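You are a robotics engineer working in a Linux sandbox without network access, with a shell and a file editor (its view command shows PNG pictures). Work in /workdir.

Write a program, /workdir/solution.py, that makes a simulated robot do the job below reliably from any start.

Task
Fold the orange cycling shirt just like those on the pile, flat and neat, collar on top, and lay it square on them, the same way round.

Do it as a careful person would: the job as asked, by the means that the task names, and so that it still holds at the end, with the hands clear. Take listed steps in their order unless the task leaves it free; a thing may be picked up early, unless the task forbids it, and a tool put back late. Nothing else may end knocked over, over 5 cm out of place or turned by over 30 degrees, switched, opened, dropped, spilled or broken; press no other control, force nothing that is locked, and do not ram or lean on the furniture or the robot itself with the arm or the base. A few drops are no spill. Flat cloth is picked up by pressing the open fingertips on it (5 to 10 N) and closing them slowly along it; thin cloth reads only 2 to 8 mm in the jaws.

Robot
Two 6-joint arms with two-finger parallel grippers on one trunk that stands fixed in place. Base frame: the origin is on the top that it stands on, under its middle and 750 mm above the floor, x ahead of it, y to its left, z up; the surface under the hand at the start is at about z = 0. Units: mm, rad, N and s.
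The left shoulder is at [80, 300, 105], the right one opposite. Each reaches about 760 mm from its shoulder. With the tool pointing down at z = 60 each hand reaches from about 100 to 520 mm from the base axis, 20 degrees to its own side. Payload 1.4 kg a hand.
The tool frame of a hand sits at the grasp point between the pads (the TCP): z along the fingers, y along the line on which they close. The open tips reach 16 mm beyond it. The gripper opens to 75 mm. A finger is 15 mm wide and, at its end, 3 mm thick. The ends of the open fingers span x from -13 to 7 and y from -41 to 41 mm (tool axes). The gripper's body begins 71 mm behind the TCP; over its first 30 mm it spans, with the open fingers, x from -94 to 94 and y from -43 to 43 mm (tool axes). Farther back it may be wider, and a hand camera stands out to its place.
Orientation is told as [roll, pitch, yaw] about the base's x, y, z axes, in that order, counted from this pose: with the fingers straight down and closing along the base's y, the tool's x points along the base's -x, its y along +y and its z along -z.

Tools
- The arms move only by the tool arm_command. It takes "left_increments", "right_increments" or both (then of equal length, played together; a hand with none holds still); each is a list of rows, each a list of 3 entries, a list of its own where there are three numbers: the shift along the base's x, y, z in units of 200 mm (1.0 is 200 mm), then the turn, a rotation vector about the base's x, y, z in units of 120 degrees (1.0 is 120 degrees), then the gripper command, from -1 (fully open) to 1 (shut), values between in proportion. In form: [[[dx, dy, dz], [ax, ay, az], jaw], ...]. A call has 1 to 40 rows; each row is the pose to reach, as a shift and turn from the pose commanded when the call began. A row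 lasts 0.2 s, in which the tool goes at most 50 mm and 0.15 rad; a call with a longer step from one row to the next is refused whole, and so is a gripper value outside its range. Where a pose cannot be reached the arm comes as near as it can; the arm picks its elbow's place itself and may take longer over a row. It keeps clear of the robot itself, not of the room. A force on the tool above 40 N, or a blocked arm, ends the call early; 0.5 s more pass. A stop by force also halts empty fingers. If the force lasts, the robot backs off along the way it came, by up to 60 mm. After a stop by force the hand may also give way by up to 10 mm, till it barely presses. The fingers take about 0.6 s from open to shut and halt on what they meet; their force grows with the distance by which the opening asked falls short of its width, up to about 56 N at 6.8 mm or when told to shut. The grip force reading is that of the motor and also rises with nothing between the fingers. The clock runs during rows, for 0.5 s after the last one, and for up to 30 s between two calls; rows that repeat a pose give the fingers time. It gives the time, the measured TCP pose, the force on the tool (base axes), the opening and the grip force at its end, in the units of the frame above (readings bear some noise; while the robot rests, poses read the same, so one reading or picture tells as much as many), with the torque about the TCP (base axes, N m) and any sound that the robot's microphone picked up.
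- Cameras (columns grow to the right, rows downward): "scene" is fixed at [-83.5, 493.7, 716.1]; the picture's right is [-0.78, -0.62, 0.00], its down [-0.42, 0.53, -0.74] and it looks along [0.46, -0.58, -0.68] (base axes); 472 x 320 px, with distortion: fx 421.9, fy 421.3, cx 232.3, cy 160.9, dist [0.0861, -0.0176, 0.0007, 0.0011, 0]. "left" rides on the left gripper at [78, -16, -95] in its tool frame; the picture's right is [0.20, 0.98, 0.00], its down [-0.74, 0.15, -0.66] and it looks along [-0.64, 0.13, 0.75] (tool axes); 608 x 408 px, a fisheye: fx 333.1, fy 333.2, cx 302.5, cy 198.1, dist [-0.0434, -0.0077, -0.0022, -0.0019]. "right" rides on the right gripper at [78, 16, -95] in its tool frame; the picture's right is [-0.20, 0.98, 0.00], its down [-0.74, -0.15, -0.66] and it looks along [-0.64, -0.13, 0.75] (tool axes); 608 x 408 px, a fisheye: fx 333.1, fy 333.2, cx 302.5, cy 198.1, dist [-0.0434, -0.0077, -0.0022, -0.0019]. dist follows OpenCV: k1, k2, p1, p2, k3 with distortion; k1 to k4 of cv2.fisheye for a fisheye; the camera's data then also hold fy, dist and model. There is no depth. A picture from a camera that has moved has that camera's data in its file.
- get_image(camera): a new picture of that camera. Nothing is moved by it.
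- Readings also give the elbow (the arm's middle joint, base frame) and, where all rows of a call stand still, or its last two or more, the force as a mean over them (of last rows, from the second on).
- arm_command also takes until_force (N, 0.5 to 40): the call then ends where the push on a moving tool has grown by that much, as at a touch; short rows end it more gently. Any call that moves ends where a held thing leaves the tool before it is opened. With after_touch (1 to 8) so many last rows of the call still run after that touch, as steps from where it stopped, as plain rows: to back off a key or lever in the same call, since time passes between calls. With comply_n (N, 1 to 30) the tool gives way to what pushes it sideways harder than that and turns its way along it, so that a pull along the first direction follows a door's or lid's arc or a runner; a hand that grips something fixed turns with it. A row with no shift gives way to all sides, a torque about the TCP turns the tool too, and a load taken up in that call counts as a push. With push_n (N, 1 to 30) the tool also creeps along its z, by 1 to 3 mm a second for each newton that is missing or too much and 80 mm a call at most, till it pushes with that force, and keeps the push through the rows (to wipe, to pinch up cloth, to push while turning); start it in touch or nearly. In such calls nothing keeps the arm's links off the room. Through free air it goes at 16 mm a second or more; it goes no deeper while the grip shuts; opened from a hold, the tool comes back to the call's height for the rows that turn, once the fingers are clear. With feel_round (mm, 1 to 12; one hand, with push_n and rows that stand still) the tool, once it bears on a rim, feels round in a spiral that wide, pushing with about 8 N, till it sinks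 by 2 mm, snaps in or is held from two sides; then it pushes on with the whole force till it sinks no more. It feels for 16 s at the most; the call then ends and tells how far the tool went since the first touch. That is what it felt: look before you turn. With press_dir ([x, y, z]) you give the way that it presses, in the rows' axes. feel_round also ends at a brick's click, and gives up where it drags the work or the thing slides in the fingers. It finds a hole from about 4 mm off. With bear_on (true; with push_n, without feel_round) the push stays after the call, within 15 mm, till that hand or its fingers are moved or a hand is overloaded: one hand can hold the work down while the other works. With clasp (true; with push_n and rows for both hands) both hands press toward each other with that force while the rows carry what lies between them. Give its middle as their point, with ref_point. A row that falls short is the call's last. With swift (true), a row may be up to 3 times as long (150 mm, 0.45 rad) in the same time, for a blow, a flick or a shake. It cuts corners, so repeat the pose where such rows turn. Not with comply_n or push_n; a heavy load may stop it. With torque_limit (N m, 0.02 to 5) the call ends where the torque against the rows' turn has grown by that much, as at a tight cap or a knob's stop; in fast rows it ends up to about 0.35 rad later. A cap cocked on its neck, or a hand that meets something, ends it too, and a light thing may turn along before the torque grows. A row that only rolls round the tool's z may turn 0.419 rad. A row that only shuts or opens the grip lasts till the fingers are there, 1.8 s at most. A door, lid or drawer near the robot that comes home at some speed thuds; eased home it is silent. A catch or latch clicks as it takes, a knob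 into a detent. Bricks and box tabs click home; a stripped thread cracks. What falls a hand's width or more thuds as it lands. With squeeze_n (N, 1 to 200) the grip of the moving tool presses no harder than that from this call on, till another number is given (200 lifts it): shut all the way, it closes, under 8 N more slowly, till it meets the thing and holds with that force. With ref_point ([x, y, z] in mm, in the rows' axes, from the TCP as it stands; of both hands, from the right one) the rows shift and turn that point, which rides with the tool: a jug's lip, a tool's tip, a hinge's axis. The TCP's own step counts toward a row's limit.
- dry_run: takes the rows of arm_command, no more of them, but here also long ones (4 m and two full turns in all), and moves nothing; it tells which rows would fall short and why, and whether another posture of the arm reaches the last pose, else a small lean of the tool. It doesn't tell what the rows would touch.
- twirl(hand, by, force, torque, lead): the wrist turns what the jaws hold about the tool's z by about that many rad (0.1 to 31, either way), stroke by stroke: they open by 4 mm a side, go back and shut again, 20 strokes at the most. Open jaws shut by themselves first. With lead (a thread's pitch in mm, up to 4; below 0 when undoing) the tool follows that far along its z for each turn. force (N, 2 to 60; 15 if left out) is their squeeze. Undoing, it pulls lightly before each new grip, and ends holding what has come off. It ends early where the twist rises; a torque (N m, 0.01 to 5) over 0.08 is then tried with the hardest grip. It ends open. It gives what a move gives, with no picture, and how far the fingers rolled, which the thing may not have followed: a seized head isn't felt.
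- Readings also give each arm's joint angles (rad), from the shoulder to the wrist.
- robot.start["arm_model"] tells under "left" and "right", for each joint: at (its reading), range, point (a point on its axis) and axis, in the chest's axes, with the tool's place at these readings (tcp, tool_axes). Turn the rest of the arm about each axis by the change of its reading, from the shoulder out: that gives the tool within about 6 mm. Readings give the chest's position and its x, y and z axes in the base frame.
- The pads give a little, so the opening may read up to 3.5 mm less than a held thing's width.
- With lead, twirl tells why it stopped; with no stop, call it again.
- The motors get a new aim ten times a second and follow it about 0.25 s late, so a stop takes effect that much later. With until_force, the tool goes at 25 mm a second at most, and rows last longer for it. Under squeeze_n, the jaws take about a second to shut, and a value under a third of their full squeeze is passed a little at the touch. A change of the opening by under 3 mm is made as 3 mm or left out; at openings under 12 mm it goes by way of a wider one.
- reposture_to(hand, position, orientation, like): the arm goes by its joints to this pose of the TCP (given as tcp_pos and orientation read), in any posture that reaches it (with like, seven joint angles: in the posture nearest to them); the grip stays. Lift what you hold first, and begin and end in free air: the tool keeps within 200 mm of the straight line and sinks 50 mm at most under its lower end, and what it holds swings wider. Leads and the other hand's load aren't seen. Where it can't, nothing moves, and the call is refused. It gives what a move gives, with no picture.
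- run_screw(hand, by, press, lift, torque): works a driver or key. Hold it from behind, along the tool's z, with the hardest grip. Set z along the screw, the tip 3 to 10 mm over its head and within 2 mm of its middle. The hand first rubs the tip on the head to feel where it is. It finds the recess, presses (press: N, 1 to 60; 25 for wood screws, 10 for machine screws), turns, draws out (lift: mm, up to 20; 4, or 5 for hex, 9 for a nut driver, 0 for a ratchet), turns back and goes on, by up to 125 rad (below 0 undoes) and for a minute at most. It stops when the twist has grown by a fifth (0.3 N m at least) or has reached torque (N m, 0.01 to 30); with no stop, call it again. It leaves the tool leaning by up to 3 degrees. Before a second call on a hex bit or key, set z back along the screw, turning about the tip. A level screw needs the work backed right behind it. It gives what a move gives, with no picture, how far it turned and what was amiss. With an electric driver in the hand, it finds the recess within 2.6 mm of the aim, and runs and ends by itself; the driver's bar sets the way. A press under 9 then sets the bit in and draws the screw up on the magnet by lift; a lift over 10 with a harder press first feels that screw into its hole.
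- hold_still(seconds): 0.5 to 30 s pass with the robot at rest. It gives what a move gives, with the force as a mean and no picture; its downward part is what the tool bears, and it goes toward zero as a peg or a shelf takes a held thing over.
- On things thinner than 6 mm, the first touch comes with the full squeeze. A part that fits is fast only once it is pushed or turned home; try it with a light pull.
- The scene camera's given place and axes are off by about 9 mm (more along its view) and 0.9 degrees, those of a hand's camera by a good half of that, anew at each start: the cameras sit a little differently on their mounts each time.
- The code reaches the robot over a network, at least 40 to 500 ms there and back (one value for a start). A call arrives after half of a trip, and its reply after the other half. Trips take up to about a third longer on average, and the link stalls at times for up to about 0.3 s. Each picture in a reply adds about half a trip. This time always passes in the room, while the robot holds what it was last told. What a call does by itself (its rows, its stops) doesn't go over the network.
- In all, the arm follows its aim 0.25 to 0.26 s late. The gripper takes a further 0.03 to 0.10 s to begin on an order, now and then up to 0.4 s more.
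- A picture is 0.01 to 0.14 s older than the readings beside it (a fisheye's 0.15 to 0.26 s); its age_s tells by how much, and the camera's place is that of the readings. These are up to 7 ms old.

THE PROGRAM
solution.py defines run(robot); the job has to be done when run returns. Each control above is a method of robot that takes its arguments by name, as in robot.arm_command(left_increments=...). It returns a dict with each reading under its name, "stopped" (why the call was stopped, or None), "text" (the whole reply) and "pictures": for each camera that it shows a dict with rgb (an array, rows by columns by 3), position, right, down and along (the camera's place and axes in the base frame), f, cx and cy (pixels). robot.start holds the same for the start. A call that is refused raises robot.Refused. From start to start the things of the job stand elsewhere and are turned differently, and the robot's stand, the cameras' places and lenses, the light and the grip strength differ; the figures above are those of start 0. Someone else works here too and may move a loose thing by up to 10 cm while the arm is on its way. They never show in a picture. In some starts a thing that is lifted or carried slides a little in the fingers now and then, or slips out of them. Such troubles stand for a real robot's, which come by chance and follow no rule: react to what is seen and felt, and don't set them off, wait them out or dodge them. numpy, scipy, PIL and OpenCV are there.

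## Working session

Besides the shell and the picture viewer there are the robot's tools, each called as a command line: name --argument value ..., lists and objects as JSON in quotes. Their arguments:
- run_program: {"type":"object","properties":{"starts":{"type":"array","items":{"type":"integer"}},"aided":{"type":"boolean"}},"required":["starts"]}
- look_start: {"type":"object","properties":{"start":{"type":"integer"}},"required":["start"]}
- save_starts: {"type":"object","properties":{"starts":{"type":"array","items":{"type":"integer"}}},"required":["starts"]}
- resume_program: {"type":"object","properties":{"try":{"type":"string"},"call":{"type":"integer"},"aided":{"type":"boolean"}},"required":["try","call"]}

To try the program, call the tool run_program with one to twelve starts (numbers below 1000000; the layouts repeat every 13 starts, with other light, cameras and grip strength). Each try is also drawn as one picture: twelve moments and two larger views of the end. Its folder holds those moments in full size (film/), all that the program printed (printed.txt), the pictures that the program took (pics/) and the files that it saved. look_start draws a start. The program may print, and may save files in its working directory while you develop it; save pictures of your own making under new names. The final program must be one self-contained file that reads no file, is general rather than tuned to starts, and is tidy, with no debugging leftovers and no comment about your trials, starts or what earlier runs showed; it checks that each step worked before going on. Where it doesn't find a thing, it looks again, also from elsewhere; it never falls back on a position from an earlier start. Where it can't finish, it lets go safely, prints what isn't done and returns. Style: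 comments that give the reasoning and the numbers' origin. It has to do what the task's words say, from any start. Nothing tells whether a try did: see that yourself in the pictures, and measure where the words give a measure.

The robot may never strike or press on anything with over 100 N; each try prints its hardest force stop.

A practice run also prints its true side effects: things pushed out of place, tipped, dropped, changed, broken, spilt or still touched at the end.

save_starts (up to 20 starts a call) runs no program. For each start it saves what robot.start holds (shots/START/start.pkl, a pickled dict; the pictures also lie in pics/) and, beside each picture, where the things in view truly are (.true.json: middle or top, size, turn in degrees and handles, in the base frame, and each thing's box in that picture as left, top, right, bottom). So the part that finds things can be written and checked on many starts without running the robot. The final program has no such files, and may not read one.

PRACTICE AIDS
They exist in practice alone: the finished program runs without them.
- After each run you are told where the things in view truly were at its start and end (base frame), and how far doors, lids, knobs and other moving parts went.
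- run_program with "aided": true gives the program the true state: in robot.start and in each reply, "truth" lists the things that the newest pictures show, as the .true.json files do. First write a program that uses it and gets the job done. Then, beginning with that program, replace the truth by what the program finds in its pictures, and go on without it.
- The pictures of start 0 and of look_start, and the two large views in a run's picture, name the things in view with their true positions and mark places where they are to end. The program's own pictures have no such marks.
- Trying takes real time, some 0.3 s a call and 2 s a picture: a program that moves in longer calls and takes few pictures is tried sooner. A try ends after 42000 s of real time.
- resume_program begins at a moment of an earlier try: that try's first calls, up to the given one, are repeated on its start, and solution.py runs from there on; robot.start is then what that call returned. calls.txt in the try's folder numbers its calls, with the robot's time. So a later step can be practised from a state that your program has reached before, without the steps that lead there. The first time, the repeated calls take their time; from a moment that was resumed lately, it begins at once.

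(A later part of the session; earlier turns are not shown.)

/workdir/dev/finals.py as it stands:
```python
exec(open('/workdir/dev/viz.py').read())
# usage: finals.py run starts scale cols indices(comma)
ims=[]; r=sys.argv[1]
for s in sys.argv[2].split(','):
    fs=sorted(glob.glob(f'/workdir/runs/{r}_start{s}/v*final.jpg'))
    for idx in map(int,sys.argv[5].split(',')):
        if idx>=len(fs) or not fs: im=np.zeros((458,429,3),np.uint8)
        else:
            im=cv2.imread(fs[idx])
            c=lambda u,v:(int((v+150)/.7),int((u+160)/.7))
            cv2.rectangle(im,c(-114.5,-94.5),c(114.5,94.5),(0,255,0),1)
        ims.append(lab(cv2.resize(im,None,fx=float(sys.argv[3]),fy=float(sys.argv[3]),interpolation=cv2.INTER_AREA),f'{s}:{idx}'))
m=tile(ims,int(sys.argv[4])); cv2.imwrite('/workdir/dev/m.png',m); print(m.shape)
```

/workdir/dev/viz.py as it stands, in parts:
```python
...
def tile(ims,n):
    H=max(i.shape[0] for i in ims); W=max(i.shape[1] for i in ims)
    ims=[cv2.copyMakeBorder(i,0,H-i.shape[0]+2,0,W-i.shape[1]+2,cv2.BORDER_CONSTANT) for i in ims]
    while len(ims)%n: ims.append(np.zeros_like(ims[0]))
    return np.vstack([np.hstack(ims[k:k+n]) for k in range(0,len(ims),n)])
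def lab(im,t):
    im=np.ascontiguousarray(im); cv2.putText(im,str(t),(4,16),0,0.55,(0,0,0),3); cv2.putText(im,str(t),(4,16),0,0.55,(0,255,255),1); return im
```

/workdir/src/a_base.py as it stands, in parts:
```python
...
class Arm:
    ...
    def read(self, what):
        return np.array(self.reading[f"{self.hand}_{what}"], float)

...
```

run_program --starts '[89,90,91,92,93,94,95,96,97,98,99,101]'

```text
start 89: the program ran to its end; ended at 249 s after 133 calls; force stops 0; side effects: none; picture: runs/031_start89/film.png
truly, at the start (base frame, mm): orange cycling shirt middle [431.0, -251.0, 2.0], its own corners (two of the hem, then the upper outer ends) [[508.0, 24.0, 2.0], [716.0, -235.0, 2.0], [500.0, -519.0, 3.0], [184.0, -126.0, 3.0]], the middle of its top edge [273.0, -378.0, 2.0], 100% lying open; folded blue shirt middle [240.0, 99.0, 31.0], turned 129.0 degrees; folded yellow shirt middle [224.0, 103.0, 10.0], turned 126.0 degrees
truly, at the end (base frame, mm): orange cycling shirt middle [251.0, 111.0, 57.0], its own corners (two of the hem, then the upper outer ends) [[193.0, 17.0, 51.0], [146.0, 105.0, 50.0], [254.0, 34.0, 55.0], [176.0, 134.0, 70.0]], the middle of its top edge [178.0, 29.0, 43.0], 26% lying open; folded blue shirt middle [240.0, 99.0, 31.0], turned 129.0 degrees; folded yellow shirt middle [224.0, 103.0, 10.0], turned 126.0 degrees
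truly, parts that move: olive e-bike rear brake lever turns from 0 (shut) to 24 (open) degrees: -0 at the start, -0 to -0 on the way, -0 at the end

start 90: the program ran to its end; ended at 239 s after 118 calls; force stops 0; side effects: none; picture: runs/031_start90/film.png
truly, at the start (base frame, mm): orange cycling shirt middle [420.0, -245.0, 2.0], its own corners (two of the hem, then the upper outer ends) [[440.0, 39.0, 2.0], [696.0, -173.0, 2.0], [542.0, -494.0, 3.0], [153.0, -173.0, 3.0]], the middle of its top edge [291.0, -401.0, 2.0], 100% lying open; folded blue shirt middle [284.0, 119.0, 31.0], turned 134.0 degrees; folded yellow shirt middle [270.0, 119.0, 10.0], turned 132.0 degrees
truly, at the end (base frame, mm): orange cycling shirt middle [290.0, 123.0, 54.0], its own corners (two of the hem, then the upper outer ends) [[248.0, 24.0, 43.0], [195.0, 96.0, 46.0], [298.0, 39.0, 55.0], [207.0, 142.0, 64.0]], the middle of its top edge [210.0, 37.0, 43.0], 26% lying open; olive e-bike rear brake lever middle [9.0, -475.0, 332.0], turned to -0.0 degrees (shut 0.0, open 24.0); folded blue shirt middle [284.0, 119.0, 31.0], turned 135.0 degrees; folded yellow shirt middle [270.0, 119.0, 10.0], turned 132.0 degrees
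truly, parts that move: olive e-bike rear brake lever turns from 0 (shut) to 24 (open) degrees: -0 at the start, -0 to -0 on the way, -0 at the end

start 91: the program ran to its end; ended at 239 s after 147 calls; force stops 0; side effects: none; picture: runs/031_start91/film.png
truly, at the start (base frame, mm): orange cycling shirt middle [280.0, -11.0, 2.0], its own corners (two of the hem, then the upper outer ends) [[526.0, 133.0, 2.0], [495.0, -199.0, 2.0], [143.0, -252.0, 3.0], [189.0, 251.0, 3.0]], the middle of its top edge [78.0, 8.0, 2.0], 100% lying open; folded blue shirt middle [341.0, 448.0, 31.0], turned 63.0 degrees; folded yellow shirt middle [337.0, 455.0, 10.0], turned 60.0 degrees
truly, at the end (base frame, mm): orange cycling shirt middle [346.0, 453.0, 54.0], its own corners (two of the hem, then the upper outer ends) [[262.0, 476.0, 55.0], [277.0, 522.0, 45.0], [266.0, 422.0, 56.0], [317.0, 534.0, 59.0]], the middle of its top edge [240.0, 494.0, 37.0], 27% lying open; folded blue shirt middle [351.0, 455.0, 31.0], turned 64.0 degrees

start 92: the program ran to its end; ended at 397 s after 196 calls; force stops 0; side effects: none; picture: runs/031_start92/film.png
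truly, at the start (base frame, mm): orange cycling shirt middle [297.0, 34.0, 2.0], its own corners (two of the hem, then the upper outer ends) [[529.0, 200.0, 2.0], [528.0, -133.0, 2.0], [182.0, -218.0, 3.0], [183.0, 287.0, 3.0]], the middle of its top edge [94.0, 34.0, 2.0], 100% lying open; folded blue shirt middle [287.0, 499.0, 31.0], turned 101.0 degrees; folded yellow shirt middle [273.0, 498.0, 10.0], turned 99.0 degrees
truly, at the end (base frame, mm): orange cycling shirt middle [291.0, 495.0, 55.0], its own corners (two of the hem, then the upper outer ends) [[226.0, 461.0, 58.0], [219.0, 489.0, 49.0], [247.0, 432.0, 59.0], [218.0, 498.0, 58.0]], the middle of its top edge [172.0, 465.0, 41.0], 27% lying open; folded blue shirt middle [284.0, 500.0, 31.0], turned 102.0 degrees; folded yellow shirt middle [271.0, 491.0, 10.0], turned 100.0 degrees
truly, parts that move: olive e-bike rear brake lever turns from 0 (shut) to 24 (open) degrees: -0 at the start, -0 to -0 on the way, -0 at the end

start 93: the program ran to its end; ended at 285 s after 158 calls; force stops 0; side effects: none; picture: runs/031_start93/film.png
truly, at the start (base frame, mm): orange cycling shirt middle [274.0, -3.0, 2.0], its own corners (two of the hem, then the upper outer ends) [[509.0, 159.0, 2.0], [502.0, -174.0, 2.0], [154.0, -253.0, 3.0], [164.0, 252.0, 3.0]], the middle of its top edge [71.0, 1.0, 2.0], 100% lying open; folded blue shirt middle [323.0, 481.0, 31.0], turned 121.0 degrees; folded yellow shirt middle [310.0, 486.0, 10.0], turned 118.0 degrees
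truly, at the end (base frame, mm): orange cycling shirt middle [319.0, 479.0, 54.0], its own corners (two of the hem, then the upper outer ends) [[273.0, 401.0, 43.0], [233.0, 459.0, 47.0], [295.0, 401.0, 58.0], [253.0, 471.0, 57.0]], the middle of its top edge [218.0, 415.0, 35.0], 29% lying open; folded blue shirt middle [321.0, 475.0, 31.0], turned 123.0 degrees

start 94: the program ran to its end; ended at 296 s after 184 calls; force stops 0; side effects: none; picture: runs/031_start94/film.png
truly, at the start (base frame, mm): orange cycling shirt middle [297.0, 11.0, 2.0], its own corners (two of the hem, then the upper outer ends) [[521.0, 187.0, 2.0], [535.0, -146.0, 2.0], [193.0, -246.0, 3.0], [172.0, 258.0, 3.0]], the middle of its top edge [94.0, 2.0, 2.0], 100% lying open; folded blue shirt middle [295.0, 458.0, 31.0], turned 63.0 degrees; folded yellow shirt middle [292.0, 465.0, 10.0], turned 60.0 degrees
truly, at the end (base frame, mm): orange cycling shirt middle [307.0, 441.0, 54.0], its own corners (two of the hem, then the upper outer ends) [[212.0, 462.0, 53.0], [246.0, 520.0, 51.0], [236.0, 408.0, 53.0], [279.0, 518.0, 60.0]], the middle of its top edge [201.0, 479.0, 44.0], 26% lying open; folded blue shirt middle [306.0, 445.0, 31.0], turned 67.0 degrees
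truly, parts that move: olive e-bike rear brake lever turns from 0 (shut) to 24 (open) degrees: -0 at the start, -0 to -0 on the way, -0 at the end

start 95: the program ran to its end; ended at 212 s after 118 calls; force stops 0; side effects: none; picture: runs/031_start95/film.png
truly, at the start (base frame, mm): orange cycling shirt middle [429.0, -236.0, 2.0], its own corners (two of the hem, then the upper outer ends) [[448.0, 49.0, 2.0], [705.0, -163.0, 2.0], [552.0, -485.0, 3.0], [162.0, -165.0, 3.0]], the middle of its top edge [301.0, -393.0, 2.0], 100% lying open; folded blue shirt middle [285.0, 125.0, 31.0], turned 130.0 degrees; folded yellow shirt middle [269.0, 127.0, 10.0], turned 128.0 degrees
truly, at the end (base frame, mm): orange cycling shirt middle [290.0, 126.0, 54.0], its own corners (two of the hem, then the upper outer ends) [[223.0, 69.0, 46.0], [186.0, 115.0, 44.0], [300.0, 39.0, 59.0], [202.0, 141.0, 68.0]], the middle of its top edge [201.0, 45.0, 40.0], 26% lying open; olive e-bike rear brake lever middle [9.0, -475.0, 332.0], turned to -0.0 degrees (shut 0.0, open 24.0); folded blue shirt middle [285.0, 125.0, 31.0], turned 130.0 degrees; folded yellow shirt middle [269.0, 127.0, 10.0], turned 128.0 degrees
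truly, parts that move: olive e-bike rear brake lever turns from 0 (shut) to 24 (open) degrees: -0 at the start, -0 to -0 on the way, -0 at the end

start 96: the program ran to its end; ended at 241 s after 132 calls; force stops 0; side effects: none; picture: runs/031_start96/film.png
truly, at the start (base frame, mm): orange cycling shirt middle [410.0, -261.0, 2.0], its own corners (two of the hem, then the upper outer ends) [[453.0, 22.0, 2.0], [691.0, -211.0, 2.0], [510.0, -519.0, 3.0], [149.0, -166.0, 3.0]], the middle of its top edge [268.0, -405.0, 2.0], 100% lying open; folded blue shirt middle [271.0, 107.0, 31.0], turned 139.0 degrees; folded yellow shirt middle [258.0, 101.0, 10.0], turned 136.0 degrees
truly, at the end (base frame, mm): orange cycling shirt middle [282.0, 113.0, 53.0], its own corners (two of the hem, then the upper outer ends) [[246.0, 24.0, 47.0], [185.0, 73.0, 48.0], [312.0, 33.0, 52.0], [199.0, 115.0, 67.0]], the middle of its top edge [214.0, 17.0, 43.0], 27% lying open; folded blue shirt middle [271.0, 107.0, 31.0], turned 139.0 degrees; folded yellow shirt middle [258.0, 101.0, 10.0], turned 136.0 degrees
truly, parts that move: olive e-bike rear brake lever turns from 0 (shut) to 24 (open) degrees: -0 at the start, -0 to -0 on the way, -0 at the end

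start 97: the program ran to its end; ended at 249 s after 118 calls; force stops 0; side effects: none; picture: runs/031_start97/film.png
truly, at the start (base frame, mm): orange cycling shirt middle [468.0, -263.0, 2.0], its own corners (two of the hem, then the upper outer ends) [[584.0, -2.0, 2.0], [752.0, -290.0, 2.0], [497.0, -537.0, 2.0], [241.0, -103.0, 3.0]], the middle of its top edge [293.0, -365.0, 2.0], 100% lying open; folded blue shirt middle [270.0, 106.0, 31.0], turned 137.0 degrees; folded yellow shirt middle [257.0, 103.0, 10.0], turned 135.0 degrees
truly, at the end (base frame, mm): orange cycling shirt middle [283.0, 122.0, 54.0], its own corners (two of the hem, then the upper outer ends) [[264.0, 27.0, 46.0], [180.0, 109.0, 45.0], [299.0, 36.0, 56.0], [196.0, 119.0, 60.0]], the middle of its top edge [201.0, 28.0, 43.0], 28% lying open; folded blue shirt middle [270.0, 106.0, 31.0], turned 137.0 degrees; folded yellow shirt middle [257.0, 103.0, 10.0], turned 135.0 degrees
truly, parts that move: olive e-bike rear brake lever turns from 0 (shut) to 24 (open) degrees: -0 at the start, -0 to -0 on the way, -0 at the end

start 98: the program ran to its end; ended at 309 s after 169 calls; force stops 0; side effects: none; picture: runs/031_start98/film.png
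truly, at the start (base frame, mm): orange cycling shirt middle [278.0, -9.0, 2.0], its own corners (two of the hem, then the upper outer ends) [[511.0, 155.0, 2.0], [508.0, -178.0, 2.0], [160.0, -260.0, 3.0], [167.0, 244.0, 3.0]], the middle of its top edge [75.0, -7.0, 2.0], 100% lying open; folded blue shirt middle [282.0, 479.0, 31.0], turned 66.0 degrees; folded yellow shirt middle [277.0, 485.0, 10.0], turned 64.0 degrees
truly, at the end (base frame, mm): orange cycling shirt middle [295.0, 478.0, 54.0], its own corners (two of the hem, then the upper outer ends) [[197.0, 480.0, 55.0], [216.0, 536.0, 56.0], [226.0, 447.0, 52.0], [270.0, 554.0, 61.0]], the middle of its top edge [189.0, 519.0, 43.0], 28% lying open

start 99: the program ran to its end; ended at 269 s after 154 calls; force stops 0; side effects: none; picture: runs/031_start99/film.png
truly, at the start (base frame, mm): orange cycling shirt middle [284.0, -15.0, 2.0], its own corners (two of the hem, then the upper outer ends) [[499.0, 173.0, 2.0], [530.0, -159.0, 2.0], [193.0, -277.0, 3.0], [146.0, 226.0, 3.0]], the middle of its top edge [82.0, -34.0, 2.0], 100% lying open; folded blue shirt middle [338.0, 400.0, 31.0], turned 86.0 degrees; folded yellow shirt middle [328.0, 412.0, 10.0], turned 83.0 degrees
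truly, at the end (base frame, mm): orange cycling shirt middle [339.0, 391.0, 56.0], its own corners (two of the hem, then the upper outer ends) [[245.0, 392.0, 48.0], [265.0, 465.0, 47.0], [272.0, 348.0, 56.0], [300.0, 461.0, 73.0]], the middle of its top edge [235.0, 415.0, 43.0], 25% lying open; folded blue shirt middle [339.0, 391.0, 31.0], turned 77.0 degrees
truly, parts that move: olive e-bike rear brake lever turns from 0 (shut) to 24 (open) degrees: -0 at the start, -0 to -0 on the way, -0 at the end

start 101: the program ran to its end; ended at 336 s after 162 calls; force stops 0; side effects: none; picture: runs/031_start101/film.png
truly, at the start (base frame, mm): orange cycling shirt middle [448.0, -278.0, 2.0], its own corners (two of the hem, then the upper outer ends) [[526.0, -3.0, 2.0], [733.0, -264.0, 2.0], [516.0, -546.0, 3.0], [202.0, -151.0, 3.0]], the middle of its top edge [290.0, -404.0, 2.0], 100% lying open; folded blue shirt middle [266.0, 142.0, 31.0], turned 139.0 degrees; folded yellow shirt middle [253.0, 136.0, 10.0], turned 136.0 degrees
truly, at the end (base frame, mm): orange cycling shirt middle [375.0, -147.0, 12.0], its own corners (two of the hem, then the upper outer ends) [[475.0, -171.0, 19.0], [448.0, -103.0, 16.0], [428.0, -187.0, 17.0], [402.0, -68.0, 9.0]], the middle of its top edge [489.0, -121.0, 2.0], 26% lying open; folded blue shirt middle [266.0, 142.0, 31.0], turned 139.0 degrees; folded yellow shirt middle [253.0, 136.0, 10.0], turned 136.0 degrees; olive e-bike rear brake lever middle [9.0, -475.0, 332.0], turned to -0.0 degrees (shut 0.0, open 24.0)
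truly, parts that move: olive e-bike rear brake lever turns from 0 (shut) to 24 (open) degrees: -0 at the start, -0 to -0 on the way, -0 at the end
Not done: laying it square on the pile (the folded shirt could not be lifted).
```

```bash
cd /workdir; for s in 101 92; do echo "#### $s"; grep -v "^ t=\|PLANDETAIL\|PUSHING" runs/031_start$s/log.txt | cut -c1-170 | awk '/STRIP/{p=1} p' | head -90; done; python3 dev/finals.py 031 89,90,91,92,93,94,95,96,97,98,99 0.8 4 0; cp dev/m.png dev/ma.png; python3 dev/meas.py 031
```

```text
#### 101
STRIP [ 142.79 -285.13] 33.62 [414.2    5.65] 0.02 62.0 100
PLAN lr 13.4
INPLACE left 106 [ 2.69 -1.93] 1.05
INPLACE right 81 [-6.86 -2.03] 0.92
GAP fold_in_half 3.6 1.9
APART 23.42 3
APART 28.57 2
TRAILED [94, 78] 151 [ 5.44  8.81 -0.03  2.71  1.96 -1.5   1.95]
NOTCH 16.1 3.96
PACKET right [ 301. -164.] 35.9 228.0 169.0
PILE [275. 134.] 47.5 225.0 180.0 42.0
LAYSTRAIN [59.3]
GOAL [ 390 -120] 25.0 21.92
== slide
PLAN r 0.0
NOTCH 16.32 -12.38
PACKET right [ 410. -126.] 192.6 228.0 169.0
PILE [274. 134.] 47.5 225.0 180.0 42.0
LAYSTRAIN [59.5]
NOTCH 16.6 -0.09
PACKET right [ 409. -125.] 192.5 229.0 168.0
== lay
PLAN lr 20.1
INPLACE left 81 [4.53 4.58] 1.67
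INPLACE right 93 [-1.24 -5.83] 0.87
FAILED lay
PILE [275. 135.] 47.7 225.0 180.0 42.0
LAYSTRAIN [60.03]
NOTCH 14.46 0.64
PACKET right [ 402. -131.] 193.2 230.0 169.0
== lay
PLAN lr 22.1
INPLACE left 68 [5.   5.56] 1.21
INPLACE right 94 [-0.27 -6.77] 0.81
FAILED lay
PILE [274. 135.] 47.7 225.0 180.0 42.0
LAYSTRAIN [60.16]
NOTCH 14.17 -0.5
PACKET right [ 395. -139.] 192.7 230.0 171.0
== lay
PLAN lr 22.0
INPLACE left 60 [3.96 5.31] 0.98
INPLACE right 89 [-1.82 -5.88] 0.52
FAILED lay
PILE [275. 135.] 47.7 225.0 180.0 42.0
LAYSTRAIN [60.06]
NOTCH 14.46 -1.09
PACKET right [ 389. -144.] 191.6 232.0 171.0
== lay
PLAN lr 21.5
INPLACE left 76 [5.03 6.25] 0.82
INPLACE right 85 [ 0.34 -5.99] 0.74
FAILED lay
Traceback (most recent call last):
  File "solution.py", line 1698, in attempt
    step()
    ~~~~^^
  File "solution.py", line 1673, in stack
    raise Trouble("the folded shirt could not be lifted")
<run_path>.Trouble: the folded shirt could not be lifted

real 4125
#### 92
STRIP [93.49 53.87] -5.71 [410.23  16.88] 0.1 62.0 80
PLAN lr 25.2
INPLACE left 54 [ 0.46 -0.96] 0.74
INPLACE right 16 [ 3.   -0.03] 0.73
FAILED fold_in_half
WATCH left [93. 54.] -5.9
== fold_in_half
STRIP [93.58 51.9 ] -4.73 [410.28   9.8 ] 0.06 62.0 70
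PLAN lr 24.6
INPLACE left 52 [0.61 0.6 ] 0.6
INPLACE right 19 [-5.09 -0.02] 0.94
GAP fold_in_half 2.7 1.9
APART 25.66 3
TRAILED [37, 71] 97 [-5.55 23.58 -0.04  1.56 -0.31 -1.29  3.68]
NOTCH 13.52 -0.13
PACKET left [218.  68.] 352.9 226.0 174.0
PILE [293. 496.] 10.8 219.0 176.0 42.0
LAYSTRAIN [514.68]
GOAL [ 380 -160] 10.0 61.44
== slide
PLAN r 0.0
NOTCH 16.37 10.71
PACKET right [ 391. -159.] 200.7 226.0 177.0
PILE [293. 496.] 10.9 219.0 176.0 42.0
LAYSTRAIN [514.58]
STEPS 514.58 45.7
== push_pile
GOAL [ 3. 75. -1.] [304.37 421.79] 6.58
PLAN l 3.2
PILE [303. 421.] 11.6 219.0 176.0 42.0
LAYSTRAIN [388.26]
STEPS 388.26 37.19
== push_pile
GOAL [  3. 360.   0.] [375.61  68.13] 11.59
PLAN l 5.1
PILE [374.  71.] 16.6 219.0 176.0 42.0
LAYSTRAIN [23.51]
NOTCH 16.72 0.21
PACKET right [ 390. -157.] 200.9 226.0 176.0
== lay
PLAN lr 13.8
INPLACE left 38 [-1.07 -6.31] 0.8
INPLACE right 96 [-3.59 -0.35] 0.73
GAP lay 6.8 6.1
BARE [0.   3.12]
NOTCH 7.89 2.17
PACKET right [367.  71.] 18.8 241.0 174.0
MISFIT [11. 14.  8. -2.] [ -2.  -7. -13.  -3.  -4.  -3.] [-6.15  1.85] 0.04
STEPS 441.55 52.49
== push_pile
GOAL [  1. 105.  -1.] [348.81 172.95] 10.62
PLAN r 11.8
NOTCH 8.23 8.65
PACKET left [346. 153.] 21.4 236.0 174.0
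STEPS 360.89 53.68
== push_pile
GOAL [  1. 300.  -1.] [297.06 447.01] 2.08
PLAN l 13.5
NOTCH 8.28 -1.09
PACKET left [292. 439.] 3.2 236.0 176.0
STEPS 74.09 17.12
== push_pile
GOAL [ 1. 60.  3.] [292.11 497.18] 11.31
PLAN l 0.0
NOTCH 8.07 -0.37
PACKET left [285. 493.] 13.1 236.0 175.0
HOME [-2.4  -3.47] 0.0
real 4191
(1104, 1380, 3)
tart101 - substring not found
s89 L [-88 -87 -86 -87 -88 -88] R [90 95 98 92 85 82] box u -109 126 v -88 98 size 186 x 234 fill 0.88 ==survey
s90 L [-91 -91 -89 -87 -86 -86] R [ 92 100  93  86  75  72] box u -122 118 v -92 100 size 191 x 240 fill 0.84 ==survey
s91 L [-99 -95 -92 -86 -86 -81] R [94 91 85 83 81 79] box u -134 106 v -100 94 size 193 x 237 fill 0.86 ==survey
s92 L [-92 -91 -88 -82 -80 -79] R [90 91 90 88 89 90] box u -129 123 v -92 92 size 182 x 249 fill 0.89 ==survey
s93 L [-81 -98 -92 -85 -78 -81] R [ 99 101  98  94  93  91] box u -125 111 v -98 101 size 199 x 235 fill 0.86 ==survey
s94 L [-96 -96 -94 -90 -90 -88] R [96 94 90 85 78 77] box u -122 109 v -97 96 size 193 x 230 fill 0.87 ==survey
s95 L [-91 -91 -86 -83 -82 -82] R [90 96 93 82 73 69] box u -128 111 v -91 98 size 190 x 238 fill 0.84 ==survey
s96 L [ -97 -100  -96  -88  -85  -84] R [85 93 89 82 80 81] box u -120 119 v -100 94 size 194 x 234 fill 0.84 ==survey
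s97 L [-90 -93 -91 -86 -85 -85] R [ 89  95 103  92  84  81] box u -116 129 v -93 104 size 198 x 242 fill 0.84 ==survey
s98 L [-100  -99  -96  -90  -85  -84] R [95 94 91 87 85 84] box u -122 109 v -101 95 size 196 x 229 fill 0.88 ==survey
s99 L [-92 -91 -88 -83 -85 -83] R [88 89 88 86 86 80] box u -122 106 v -92 90 size 182 x 228 fill 0.89 ==survey
```

View /workdir/dev/ma.png

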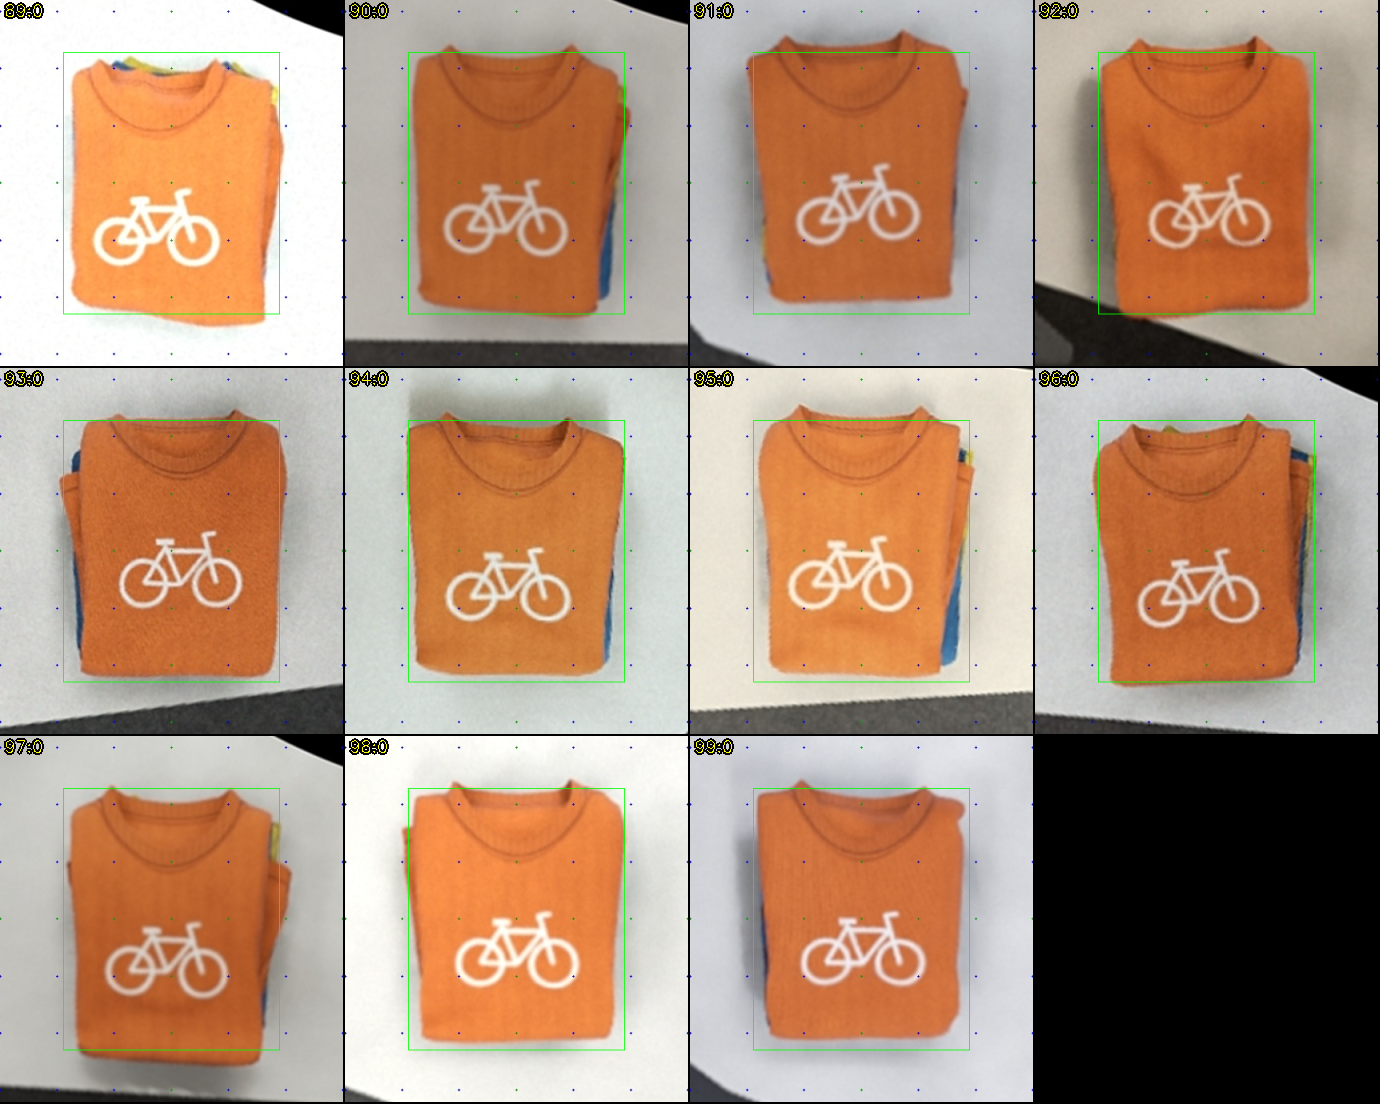

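```bash
cd /workdir; awk '/== lay/{n++} n>=1&&n<=2{print}' runs/031_start101/log.txt | cut -c1-230 | awk '/PLANDETAIL/{k++; if(k%14!=1) next} {print}'; grep ^CAL runs/031_start101/log.txt; echo; echo '#### 92'; awk '/== fold_in_half/{n++} n==1{print}' runs/031_start92/log.txt | grep -v PLANDETAIL | cut -c1-230
```

```text
== lay
  PLANDETAIL [291. -89.   2.] [ 323. -209.    2.] sep 124 gap 35 9 14 -22/  7 cam 0.9  19/  7 cam 0.9 [ 1.1  0.5  1.6  0.6  1.6 -0.3] [-0.   0.1  2.3  0.7  1.2  1.3]
PLAN lr 20.1
 t=199.4 r n=4 tip [ 328. -214.  113.] err [ 5. -5.  2.] lean 22 hd 13 F [ 2.7 -0.2  0. ] gap 43.5 q [-0.1 -0.   2.   1.2  1.2  1.3] sw  
 t=201.6 l n=7 tip [297. -93. 119.] err [ 6. -4.  6.] lean 29 hd 15 F [-1.4  2.3 -2.2] gap 44.0 q [ 1.1  0.4  1.4  0.9  1.6 -0.3] sw  
 t=202.8 l n=2 tip [294. -93.  65.] err [ 3. -3.  8.] lean 26 hd 14 F [ 0.8 -1.9  0.6] gap 44.0 q [ 1.1  0.4  1.5  0.8  1.6 -0.3]   
 t=202.8 r n=2 tip [ 327. -212.   63.] err [ 4. -3.  6.] lean 21 hd 13 F [ 1.8 -0.1  1. ] gap 43.5 q [-0.1  0.   2.1  1.   1.2  1.3]   
INPLACE left 81 [4.53 4.58] 1.67
INPLACE right 93 [-1.24 -5.83] 0.87
 t=205.1 l n=1 tip [294. -81.  41.] err [ 1. -1.  6.] lean 24 hd 15 F [-1.9  2.6 -0.7] gap 44.0 q [ 1.   0.4  1.6  0.7  1.6 -0.3]   
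 t=205.1 r n=1 tip [ 322. -214.   41.] err [ 4. -2.  7.] lean 21 hd 13 F [-0.1  1.9  2. ] gap 43.5 q [-0.1  0.   2.2  0.9  1.2  1.3]   
 t=207.2 l n=5 tip [293. -83.   9.] err [-0. -1.  6.] lean 23 hd 15 F [ 0.4 -0.1  1. ] gap 44.0 q [ 1.1  0.5  1.6  0.6  1.6 -0.3]   
 t=207.2 r n=5 tip [ 323. -213.   11.] err [ 5. -1. 10.] lean 21 hd 13 F [-0.2 -0.2  3.9] gap 43.5 q [-0.1  0.1  2.2  0.8  1.2  1.3]   
 t=211.5 l n=17 tip [276. -78.  -2.] err [  4. -27.  24.] lean 21 hd 14 F [ 0.  -1.4  9.2] gap 0.0 q [ 1.1  0.5  1.7  0.6  1.5 -0.3]   
 t=211.5 r n=17 tip [ 324. -215.   11.] err [17. 13. 23.] lean 19 hd 14 F [-0.3  0.   7.2] gap 5.4 q [-0.   0.1  2.2  0.8  1.2  1.3]   
 t=213.2 l n=4 tip [284. -78.   4.] err [ -9.   3. -10.] lean 22 hd 14 F [ 0.7 -0.6  0.5] gap 0.0 q [ 1.1  0.5  1.7  0.6  1.6 -0.3]   
 t=213.2 r n=4 tip [ 321. -213.   17.] err [ 5. -0.  4.] lean 21 hd 14 F [ 1.1 -0.3 -0.5] gap 5.4 q [-0.1  0.1  2.2  0.8  1.2  1.3]   
 t=220.0 l n=4 tip [287. -80.  20.] err [-6.  1. -7.] lean 23 hd 14 F [-0.3 -0.4 -2.2] gap 44.0 q [ 1.1  0.5  1.6  0.6  1.6 -0.3]   
 t=220.0 r n=4 tip [ 316. -213.   28.] err [-1. -1. -0.] lean 21 hd 14 F [-2.1  0.8 -1.9] gap 44.4 q [-0.1  0.   2.2  0.9  1.2  1.3]   
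 t=221.8 l n=4 tip [286. -67. 113.] err [-4. -3. -7.] lean 29 hd 15 F [ 0.5  0.4 -1.3] gap 44.0 q [ 1.1  0.3  1.6  0.8  1.6 -0.3]   
 t=221.8 r n=4 tip [ 320. -230.  121.] err [ 0. -1.  1.] lean 23 hd 13 F [ 1.7 -0.3  0.3] gap 44.4 q [-0.1 -0.1  2.   1.1  1.2  1.2]   
FAILED lay
 t=223.7 r n=5 tip [ 352. -361.  223.] err [1. 1. 4.] lean 25 hd 78 F [-0.1  1.5  1.1] gap 44.4 q [-0.2 -0.1  1.5  1.3  1.6  0. ] sw  
 t=226.3 l n=9 tip [348. 146. 449.] err [-2. -2. -4.] lean 56 hd -166 F [-1.  -0.7 -3. ] gap 0.0 q [ 0.2 -0.2  1.   1.4  1.3  1.9] sw  
PILE [275. 135.] 47.7 225.0 180.0 42.0
LAYSTRAIN [60.03]
 t=229.0 l n=6 tip [319. 438. 219.] err [-2. -4. -0.] lean 26 hd 119 F [0.9 0.5 1.5] gap 0.0 q [-0.5 -0.1  1.5  1.3  1.6  0. ] sw  
 t=231.0 r n=6 tip [ 471. -169.  368.] err [-1. -2.  4.] lean 42 hd -16 F [-2.3 -1.5 -3.2] gap 0.0 q [0.1 0.3 0.8 1.4 1.3 1.9] sw  
NOTCH 14.46 0.64
PACKET right [ 402. -131.] 193.2 230.0 169.0
== lay
  PLANDETAIL [280. -96.   2.] [ 318. -214.    2.] sep 124 gap 37 9 14 -23/  7 cam 0.9  20/  7 cam 0.9 [ 1.1  0.5  1.6  0.6  1.6 -0.2] [-0.1  0.1  2.2  0.8  1.2  1.2]
PLAN lr 22.1
 t=240.9 r n=4 tip [ 323. -209.  120.] err [5. 6. 8.] lean 22 hd 16 F [ 3.9 -1.   0.8] gap 44.2 q [-0.  -0.   1.9  1.2  1.2  1.2] sw  
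 t=243.1 l n=7 tip [ 272. -102.  112.] err [-7. -6.  0.] lean 29 hd 18 F [ 0.1 -0.7 -0.3] gap 44.4 q [ 1.1  0.4  1.4  0.8  1.6 -0.2] sw  
 t=244.3 l n=2 tip [ 274. -100.   61.] err [-5. -4.  4.] lean 26 hd 18 F [-0.4  1.6 -0.1] gap 44.4 q [ 1.1  0.4  1.5  0.7  1.6 -0.2]   
 t=244.3 r n=2 tip [ 325. -211.   68.] err [ 6.  4. 11.] lean 21 hd 16 F [0.6 0.2 0.3] gap 44.2 q [-0.   0.   2.1  1.   1.2  1.2]   
INPLACE left 68 [5.   5.56] 1.21
INPLACE right 94 [-0.27 -6.77] 0.81
 t=246.7 l n=1 tip [286. -89.  39.] err [-4. -2.  4.] lean 24 hd 18 F [-1.   0.8  0.8] gap 44.4 q [ 1.1  0.5  1.6  0.7  1.6 -0.2]   
 t=246.7 r n=1 tip [ 317. -221.   44.] err [ 6.  4. 11.] lean 21 hd 16 F [1.  0.2 1.6] gap 44.2 q [-0.1  0.1  2.1  1.   1.2  1.2]   
 t=248.6 l n=5 tip [288. -90.   9.] err [-2. -3.  7.] lean 24 hd 18 F [-0.7 -0.9  2. ] gap 44.4 q [ 1.1  0.5  1.6  0.6  1.6 -0.2]   
 t=248.6 r n=5 tip [ 318. -223.   12.] err [ 6.  2. 11.] lean 21 hd 16 F [0.3 0.9 2.2] gap 44.2 q [-0.1  0.1  2.2  0.8  1.2  1.2]   
 t=253.0 l n=17 tip [273. -85.  -1.] err [  4. -28.  24.] lean 21 hd 18 F [-1.3  0.2  6.9] gap 0.0 q [ 1.1  0.5  1.6  0.6  1.6 -0.2]   
 t=253.0 r n=17 tip [ 318. -229.   10.] err [14. 12. 20.] lean 19 hd 17 F [0.6 0.6 5.4] gap 5.8 q [-0.1  0.1  2.2  0.8  1.2  1.2]   
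 t=254.7 l n=4 tip [284. -84.   4.] err [ -7.   3. -10.] lean 22 hd 18 F [ 0.4 -1.8 -0.9] gap 0.0 q [ 1.1  0.5  1.6  0.6  1.6 -0.2]   
 t=254.7 r n=4 tip [ 315. -225.   17.] err [ 3. -0.  4.] lean 21 hd 17 F [ 1.6  0.2 -0.9] gap 5.8 q [-0.1  0.1  2.2  0.8  1.2  1.2]   
 t=256.6 l n=4 tip [286. -85.  18.] err [-5.  1. -9.] lean 23 hd 18 F [-0.5  0.4 -0.5] gap 44.0 q [ 1.1  0.5  1.6  0.6  1.6 -0.2]   
 t=256.6 r n=4 tip [ 311. -226.   30.] err [-1. -1.  1.] lean 21 hd 17 F [-0.9  0.  -1.5] gap 43.7 q [-0.1  0.1  2.2  0.9  1.2  1.1]   
 t=258.4 l n=4 tip [283. -73. 113.] err [-4. -3. -7.] lean 29 hd 18 F [-0.4 -0.1 -1. ] gap 44.0 q [ 1.1  0.3  1.5  0.8  1.6 -0.2]   
 t=258.4 r n=4 tip [ 314. -244.  121.] err [-1. -2.  1.] lean 22 hd 16 F [ 1.4 -0.2 -0.2] gap 43.7 q [-0.2 -0.1  2.   1.2  1.2  1.1]   
FAILED lay
 t=260.2 r n=5 tip [ 348. -360.  216.] err [-2.  2. -3.] lean 25 hd 78 F [-0.1  0.9 -1.2] gap 43.7 q [-0.2 -0.1  1.5  1.3  1.6  0. ] sw  
 t=262.9 l n=9 tip [351. 151. 456.] err [1. 2. 3.] lean 56 hd -166 F [ 0.  -0.9  0. ] gap 0.0 q [ 0.2 -0.1  0.9  1.4  1.3  1.9] sw  
PILE [274. 135.] 47.7 225.0 180.0 42.0
LAYSTRAIN [60.16]
 t=265.5 l n=6 tip [318. 442. 217.] err [-3. -1. -2.] lean 25 hd 119 F [1.6 1.7 1.6] gap 0.0 q [-0.5 -0.1  1.5  1.3  1.6 -0. ] sw  
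 t=267.4 r n=5 tip [ 457. -159.  364.] err [-2. -1.  5.] lean 43 hd 4 F [-2.9  0.9 -2.7] gap 0.0 q [0.1 0.3 0.8 1.4 1.2 1.6] sw  
NOTCH 14.17 -0.5
PACKET right [ 395. -139.] 192.7 230.0 171.0
CAL [ 280. -406.] 36.6 [434. 165.] 0.42 [array([ 2.1,  1.1, -1.2, -3.7,  1.2, -0.2]), array([-1.1, -0.1, -0.4,  3.5,  0.3,  0.4])]

#### 92
== fold_in_half
STRIP [93.49 53.87] -5.71 [410.23  16.88] 0.1 62.0 80
PLAN lr 25.2
 t=106.8 l n=5 tip [513.  96. 110.] err [ 1.  5. -2.] lean 20 hd -176 F [ 1.1 -1.2  0.2] gap 30.0 q [0.2 0.7 1.  1.3 1.3 1.9] sw  
 t=108.9 r n=5 tip [507. -31. 110.] err [-3.  1. -2.] lean 27 hd 162 F [-6.3 -2.7 -3.2] gap 30.0 q [ 0.5  0.8  0.8  1.2  1.3 -0.7] sw  
 t=110.2 l n=2 tip [515.  97.  65.] err [2. 4. 8.] lean 18 hd -174 F [2.1 0.1 1.4] gap 30.0 q [0.2 0.7 1.1 1.2 1.3 1.9]   
 t=110.2 r n=2 tip [510. -32.  61.] err [0. 1. 5.] lean 23 hd 161 F [4.3 1.1 1.8] gap 30.0 q [ 0.5  0.9  0.8  1.2  1.3 -0.7]   
INPLACE left 54 [ 0.46 -0.96] 0.74
INPLACE right 16 [ 3.   -0.03] 0.73
 t=113.5 l n=1 tip [512.  90.  39.] err [2. 4. 6.] lean 19 hd -175 F [-2.5  0.6  0.5] gap 30.0 q [0.2 0.7 1.2 1.1 1.3 1.9]   
 t=113.5 r n=1 tip [512. -31.  37.] err [-1.  2.  4.] lean 22 hd 162 F [-3.2 -2.1  0.5] gap 30.0 q [ 0.5  0.9  0.8  1.2  1.3 -0.7]   
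 t=115.7 l n=5 tip [515.  88.  14.] err [ 4.  1. 12.] lean 19 hd -175 F [0.6 0.  3.1] gap 30.0 q [0.3 0.8 1.2 1.  1.3 1.9]   
 t=115.7 r n=5 tip [514. -33.  15.] err [ 1.  1. 14.] lean 20 hd 162 F [3.7 1.6 6.5] gap 30.0 q [ 0.5  1.   0.8  1.1  1.3 -0.7]   
 t=120.3 l n=17 tip [507.  90.   9.] err [ 19. -18.  43.] lean 18 hd -174 F [ 1.8 -0.6 11.5] gap 2.7 q [0.3 0.8 1.2 1.1 1.3 1.9]   
 t=120.3 r n=17 tip [505. -32.  11.] err [12. 16. 42.] lean 19 hd 163 F [-5.6 -2.   7.7] gap 0.0 q [ 0.5  1.   0.8  1.2  1.3 -0.7]   
 t=122.4 l n=5 tip [508.  87.  14.] err [-1. -1. -0.] lean 19 hd -175 F [-0.4  0.1  1.2] gap 2.7 q [0.3 0.8 1.2 1.  1.3 1.9]   
 t=122.4 r n=5 tip [511. -31.  15.] err [-2.  2.  2.] lean 20 hd 163 F [2.9 2.1 1.7] gap 0.0 q [ 0.5  1.   0.8  1.1  1.3 -0.7]   
 t=124.6 l n=4 tip [509.  87.  20.] err [-1.  0. -8.] lean 19 hd -175 F [ 6.9 -0.8 -0.2] gap 29.6 q [0.3 0.8 1.2 1.  1.3 1.9]   
 t=124.6 r n=4 tip [512. -33.  23.] err [-1.  1. -5.] lean 20 hd 163 F [7.2 3.7 1.6] gap 30.0 q [ 0.5  1.   0.8  1.2  1.4 -0.7]   
 t=126.6 l n=4 tip [509. 102. 111.] err [ -0.   0. -10.] lean 21 hd -174 F [-1.9 -0.3 -1.9] gap 29.6 q [0.2 0.6 1.2 1.2 1.3 1.9]   
 t=126.6 r n=4 tip [512. -46. 111.] err [-2.  3. -8.] lean 25 hd 163 F [ 1.2  1.1 -0.5] gap 30.0 q [ 0.5  0.8  0.8  1.2  1.4 -0.8]   
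FAILED fold_in_half
 t=128.6 r n=5 tip [ 352. -364.  222.] err [ 2. -2.  3.] lean 26 hd 78 F [ 1.1 -1.5  3.1] gap 30.0 q [-0.2 -0.1  1.5  1.3  1.6 -0. ] sw  
 t=130.6 l n=5 tip [287.  75. 452.] err [-1.  3.  7.] lean 55 hd 177 F [ 0.8  1.  -0.1] gap 0.0 q [ 0.5 -0.1  0.9  1.4  1.3  1.9] sw  
WATCH left [93. 54.] -5.9
```

```bash
cd /workdir; python3 - <<'E'
exec(open('/workdir/dev/viz.py').read())
ims=[]
ds=sorted(glob.glob('/workdir/runs/031_start*'),key=lambda d:int(d.split('start')[1]))
for name,box in (('v02_top.jpg',(20,510,70,310)),('v03_top.jpg',(20,510,70,310))):
    for d in ds:
        s=int(d.split('start')[1]); im=cv2.imread(d+'/'+name)[box[0]:box[1],box[2]:box[3]]
        ims.append(lab(cv2.resize(im,None,fx=.66,fy=.66,interpolation=cv2.INTER_AREA),f"{s} {-26 if s%13 in (1,3,8,5,11,6) else -14}"))
for d in ds:
    im=cv2.imread(sorted(glob.glob(d+'/v*pack.jpg'))[0])[30:430,60:370]; ims.append(cv2.resize(im,None,fx=.51,fy=.51,interpolation=cv2.INTER_AREA))
m=tile(ims,12); cv2.imwrite('/workdir/dev/m.png',m); print(m.shape)
E
```

```text
(975, 1920, 3)
```

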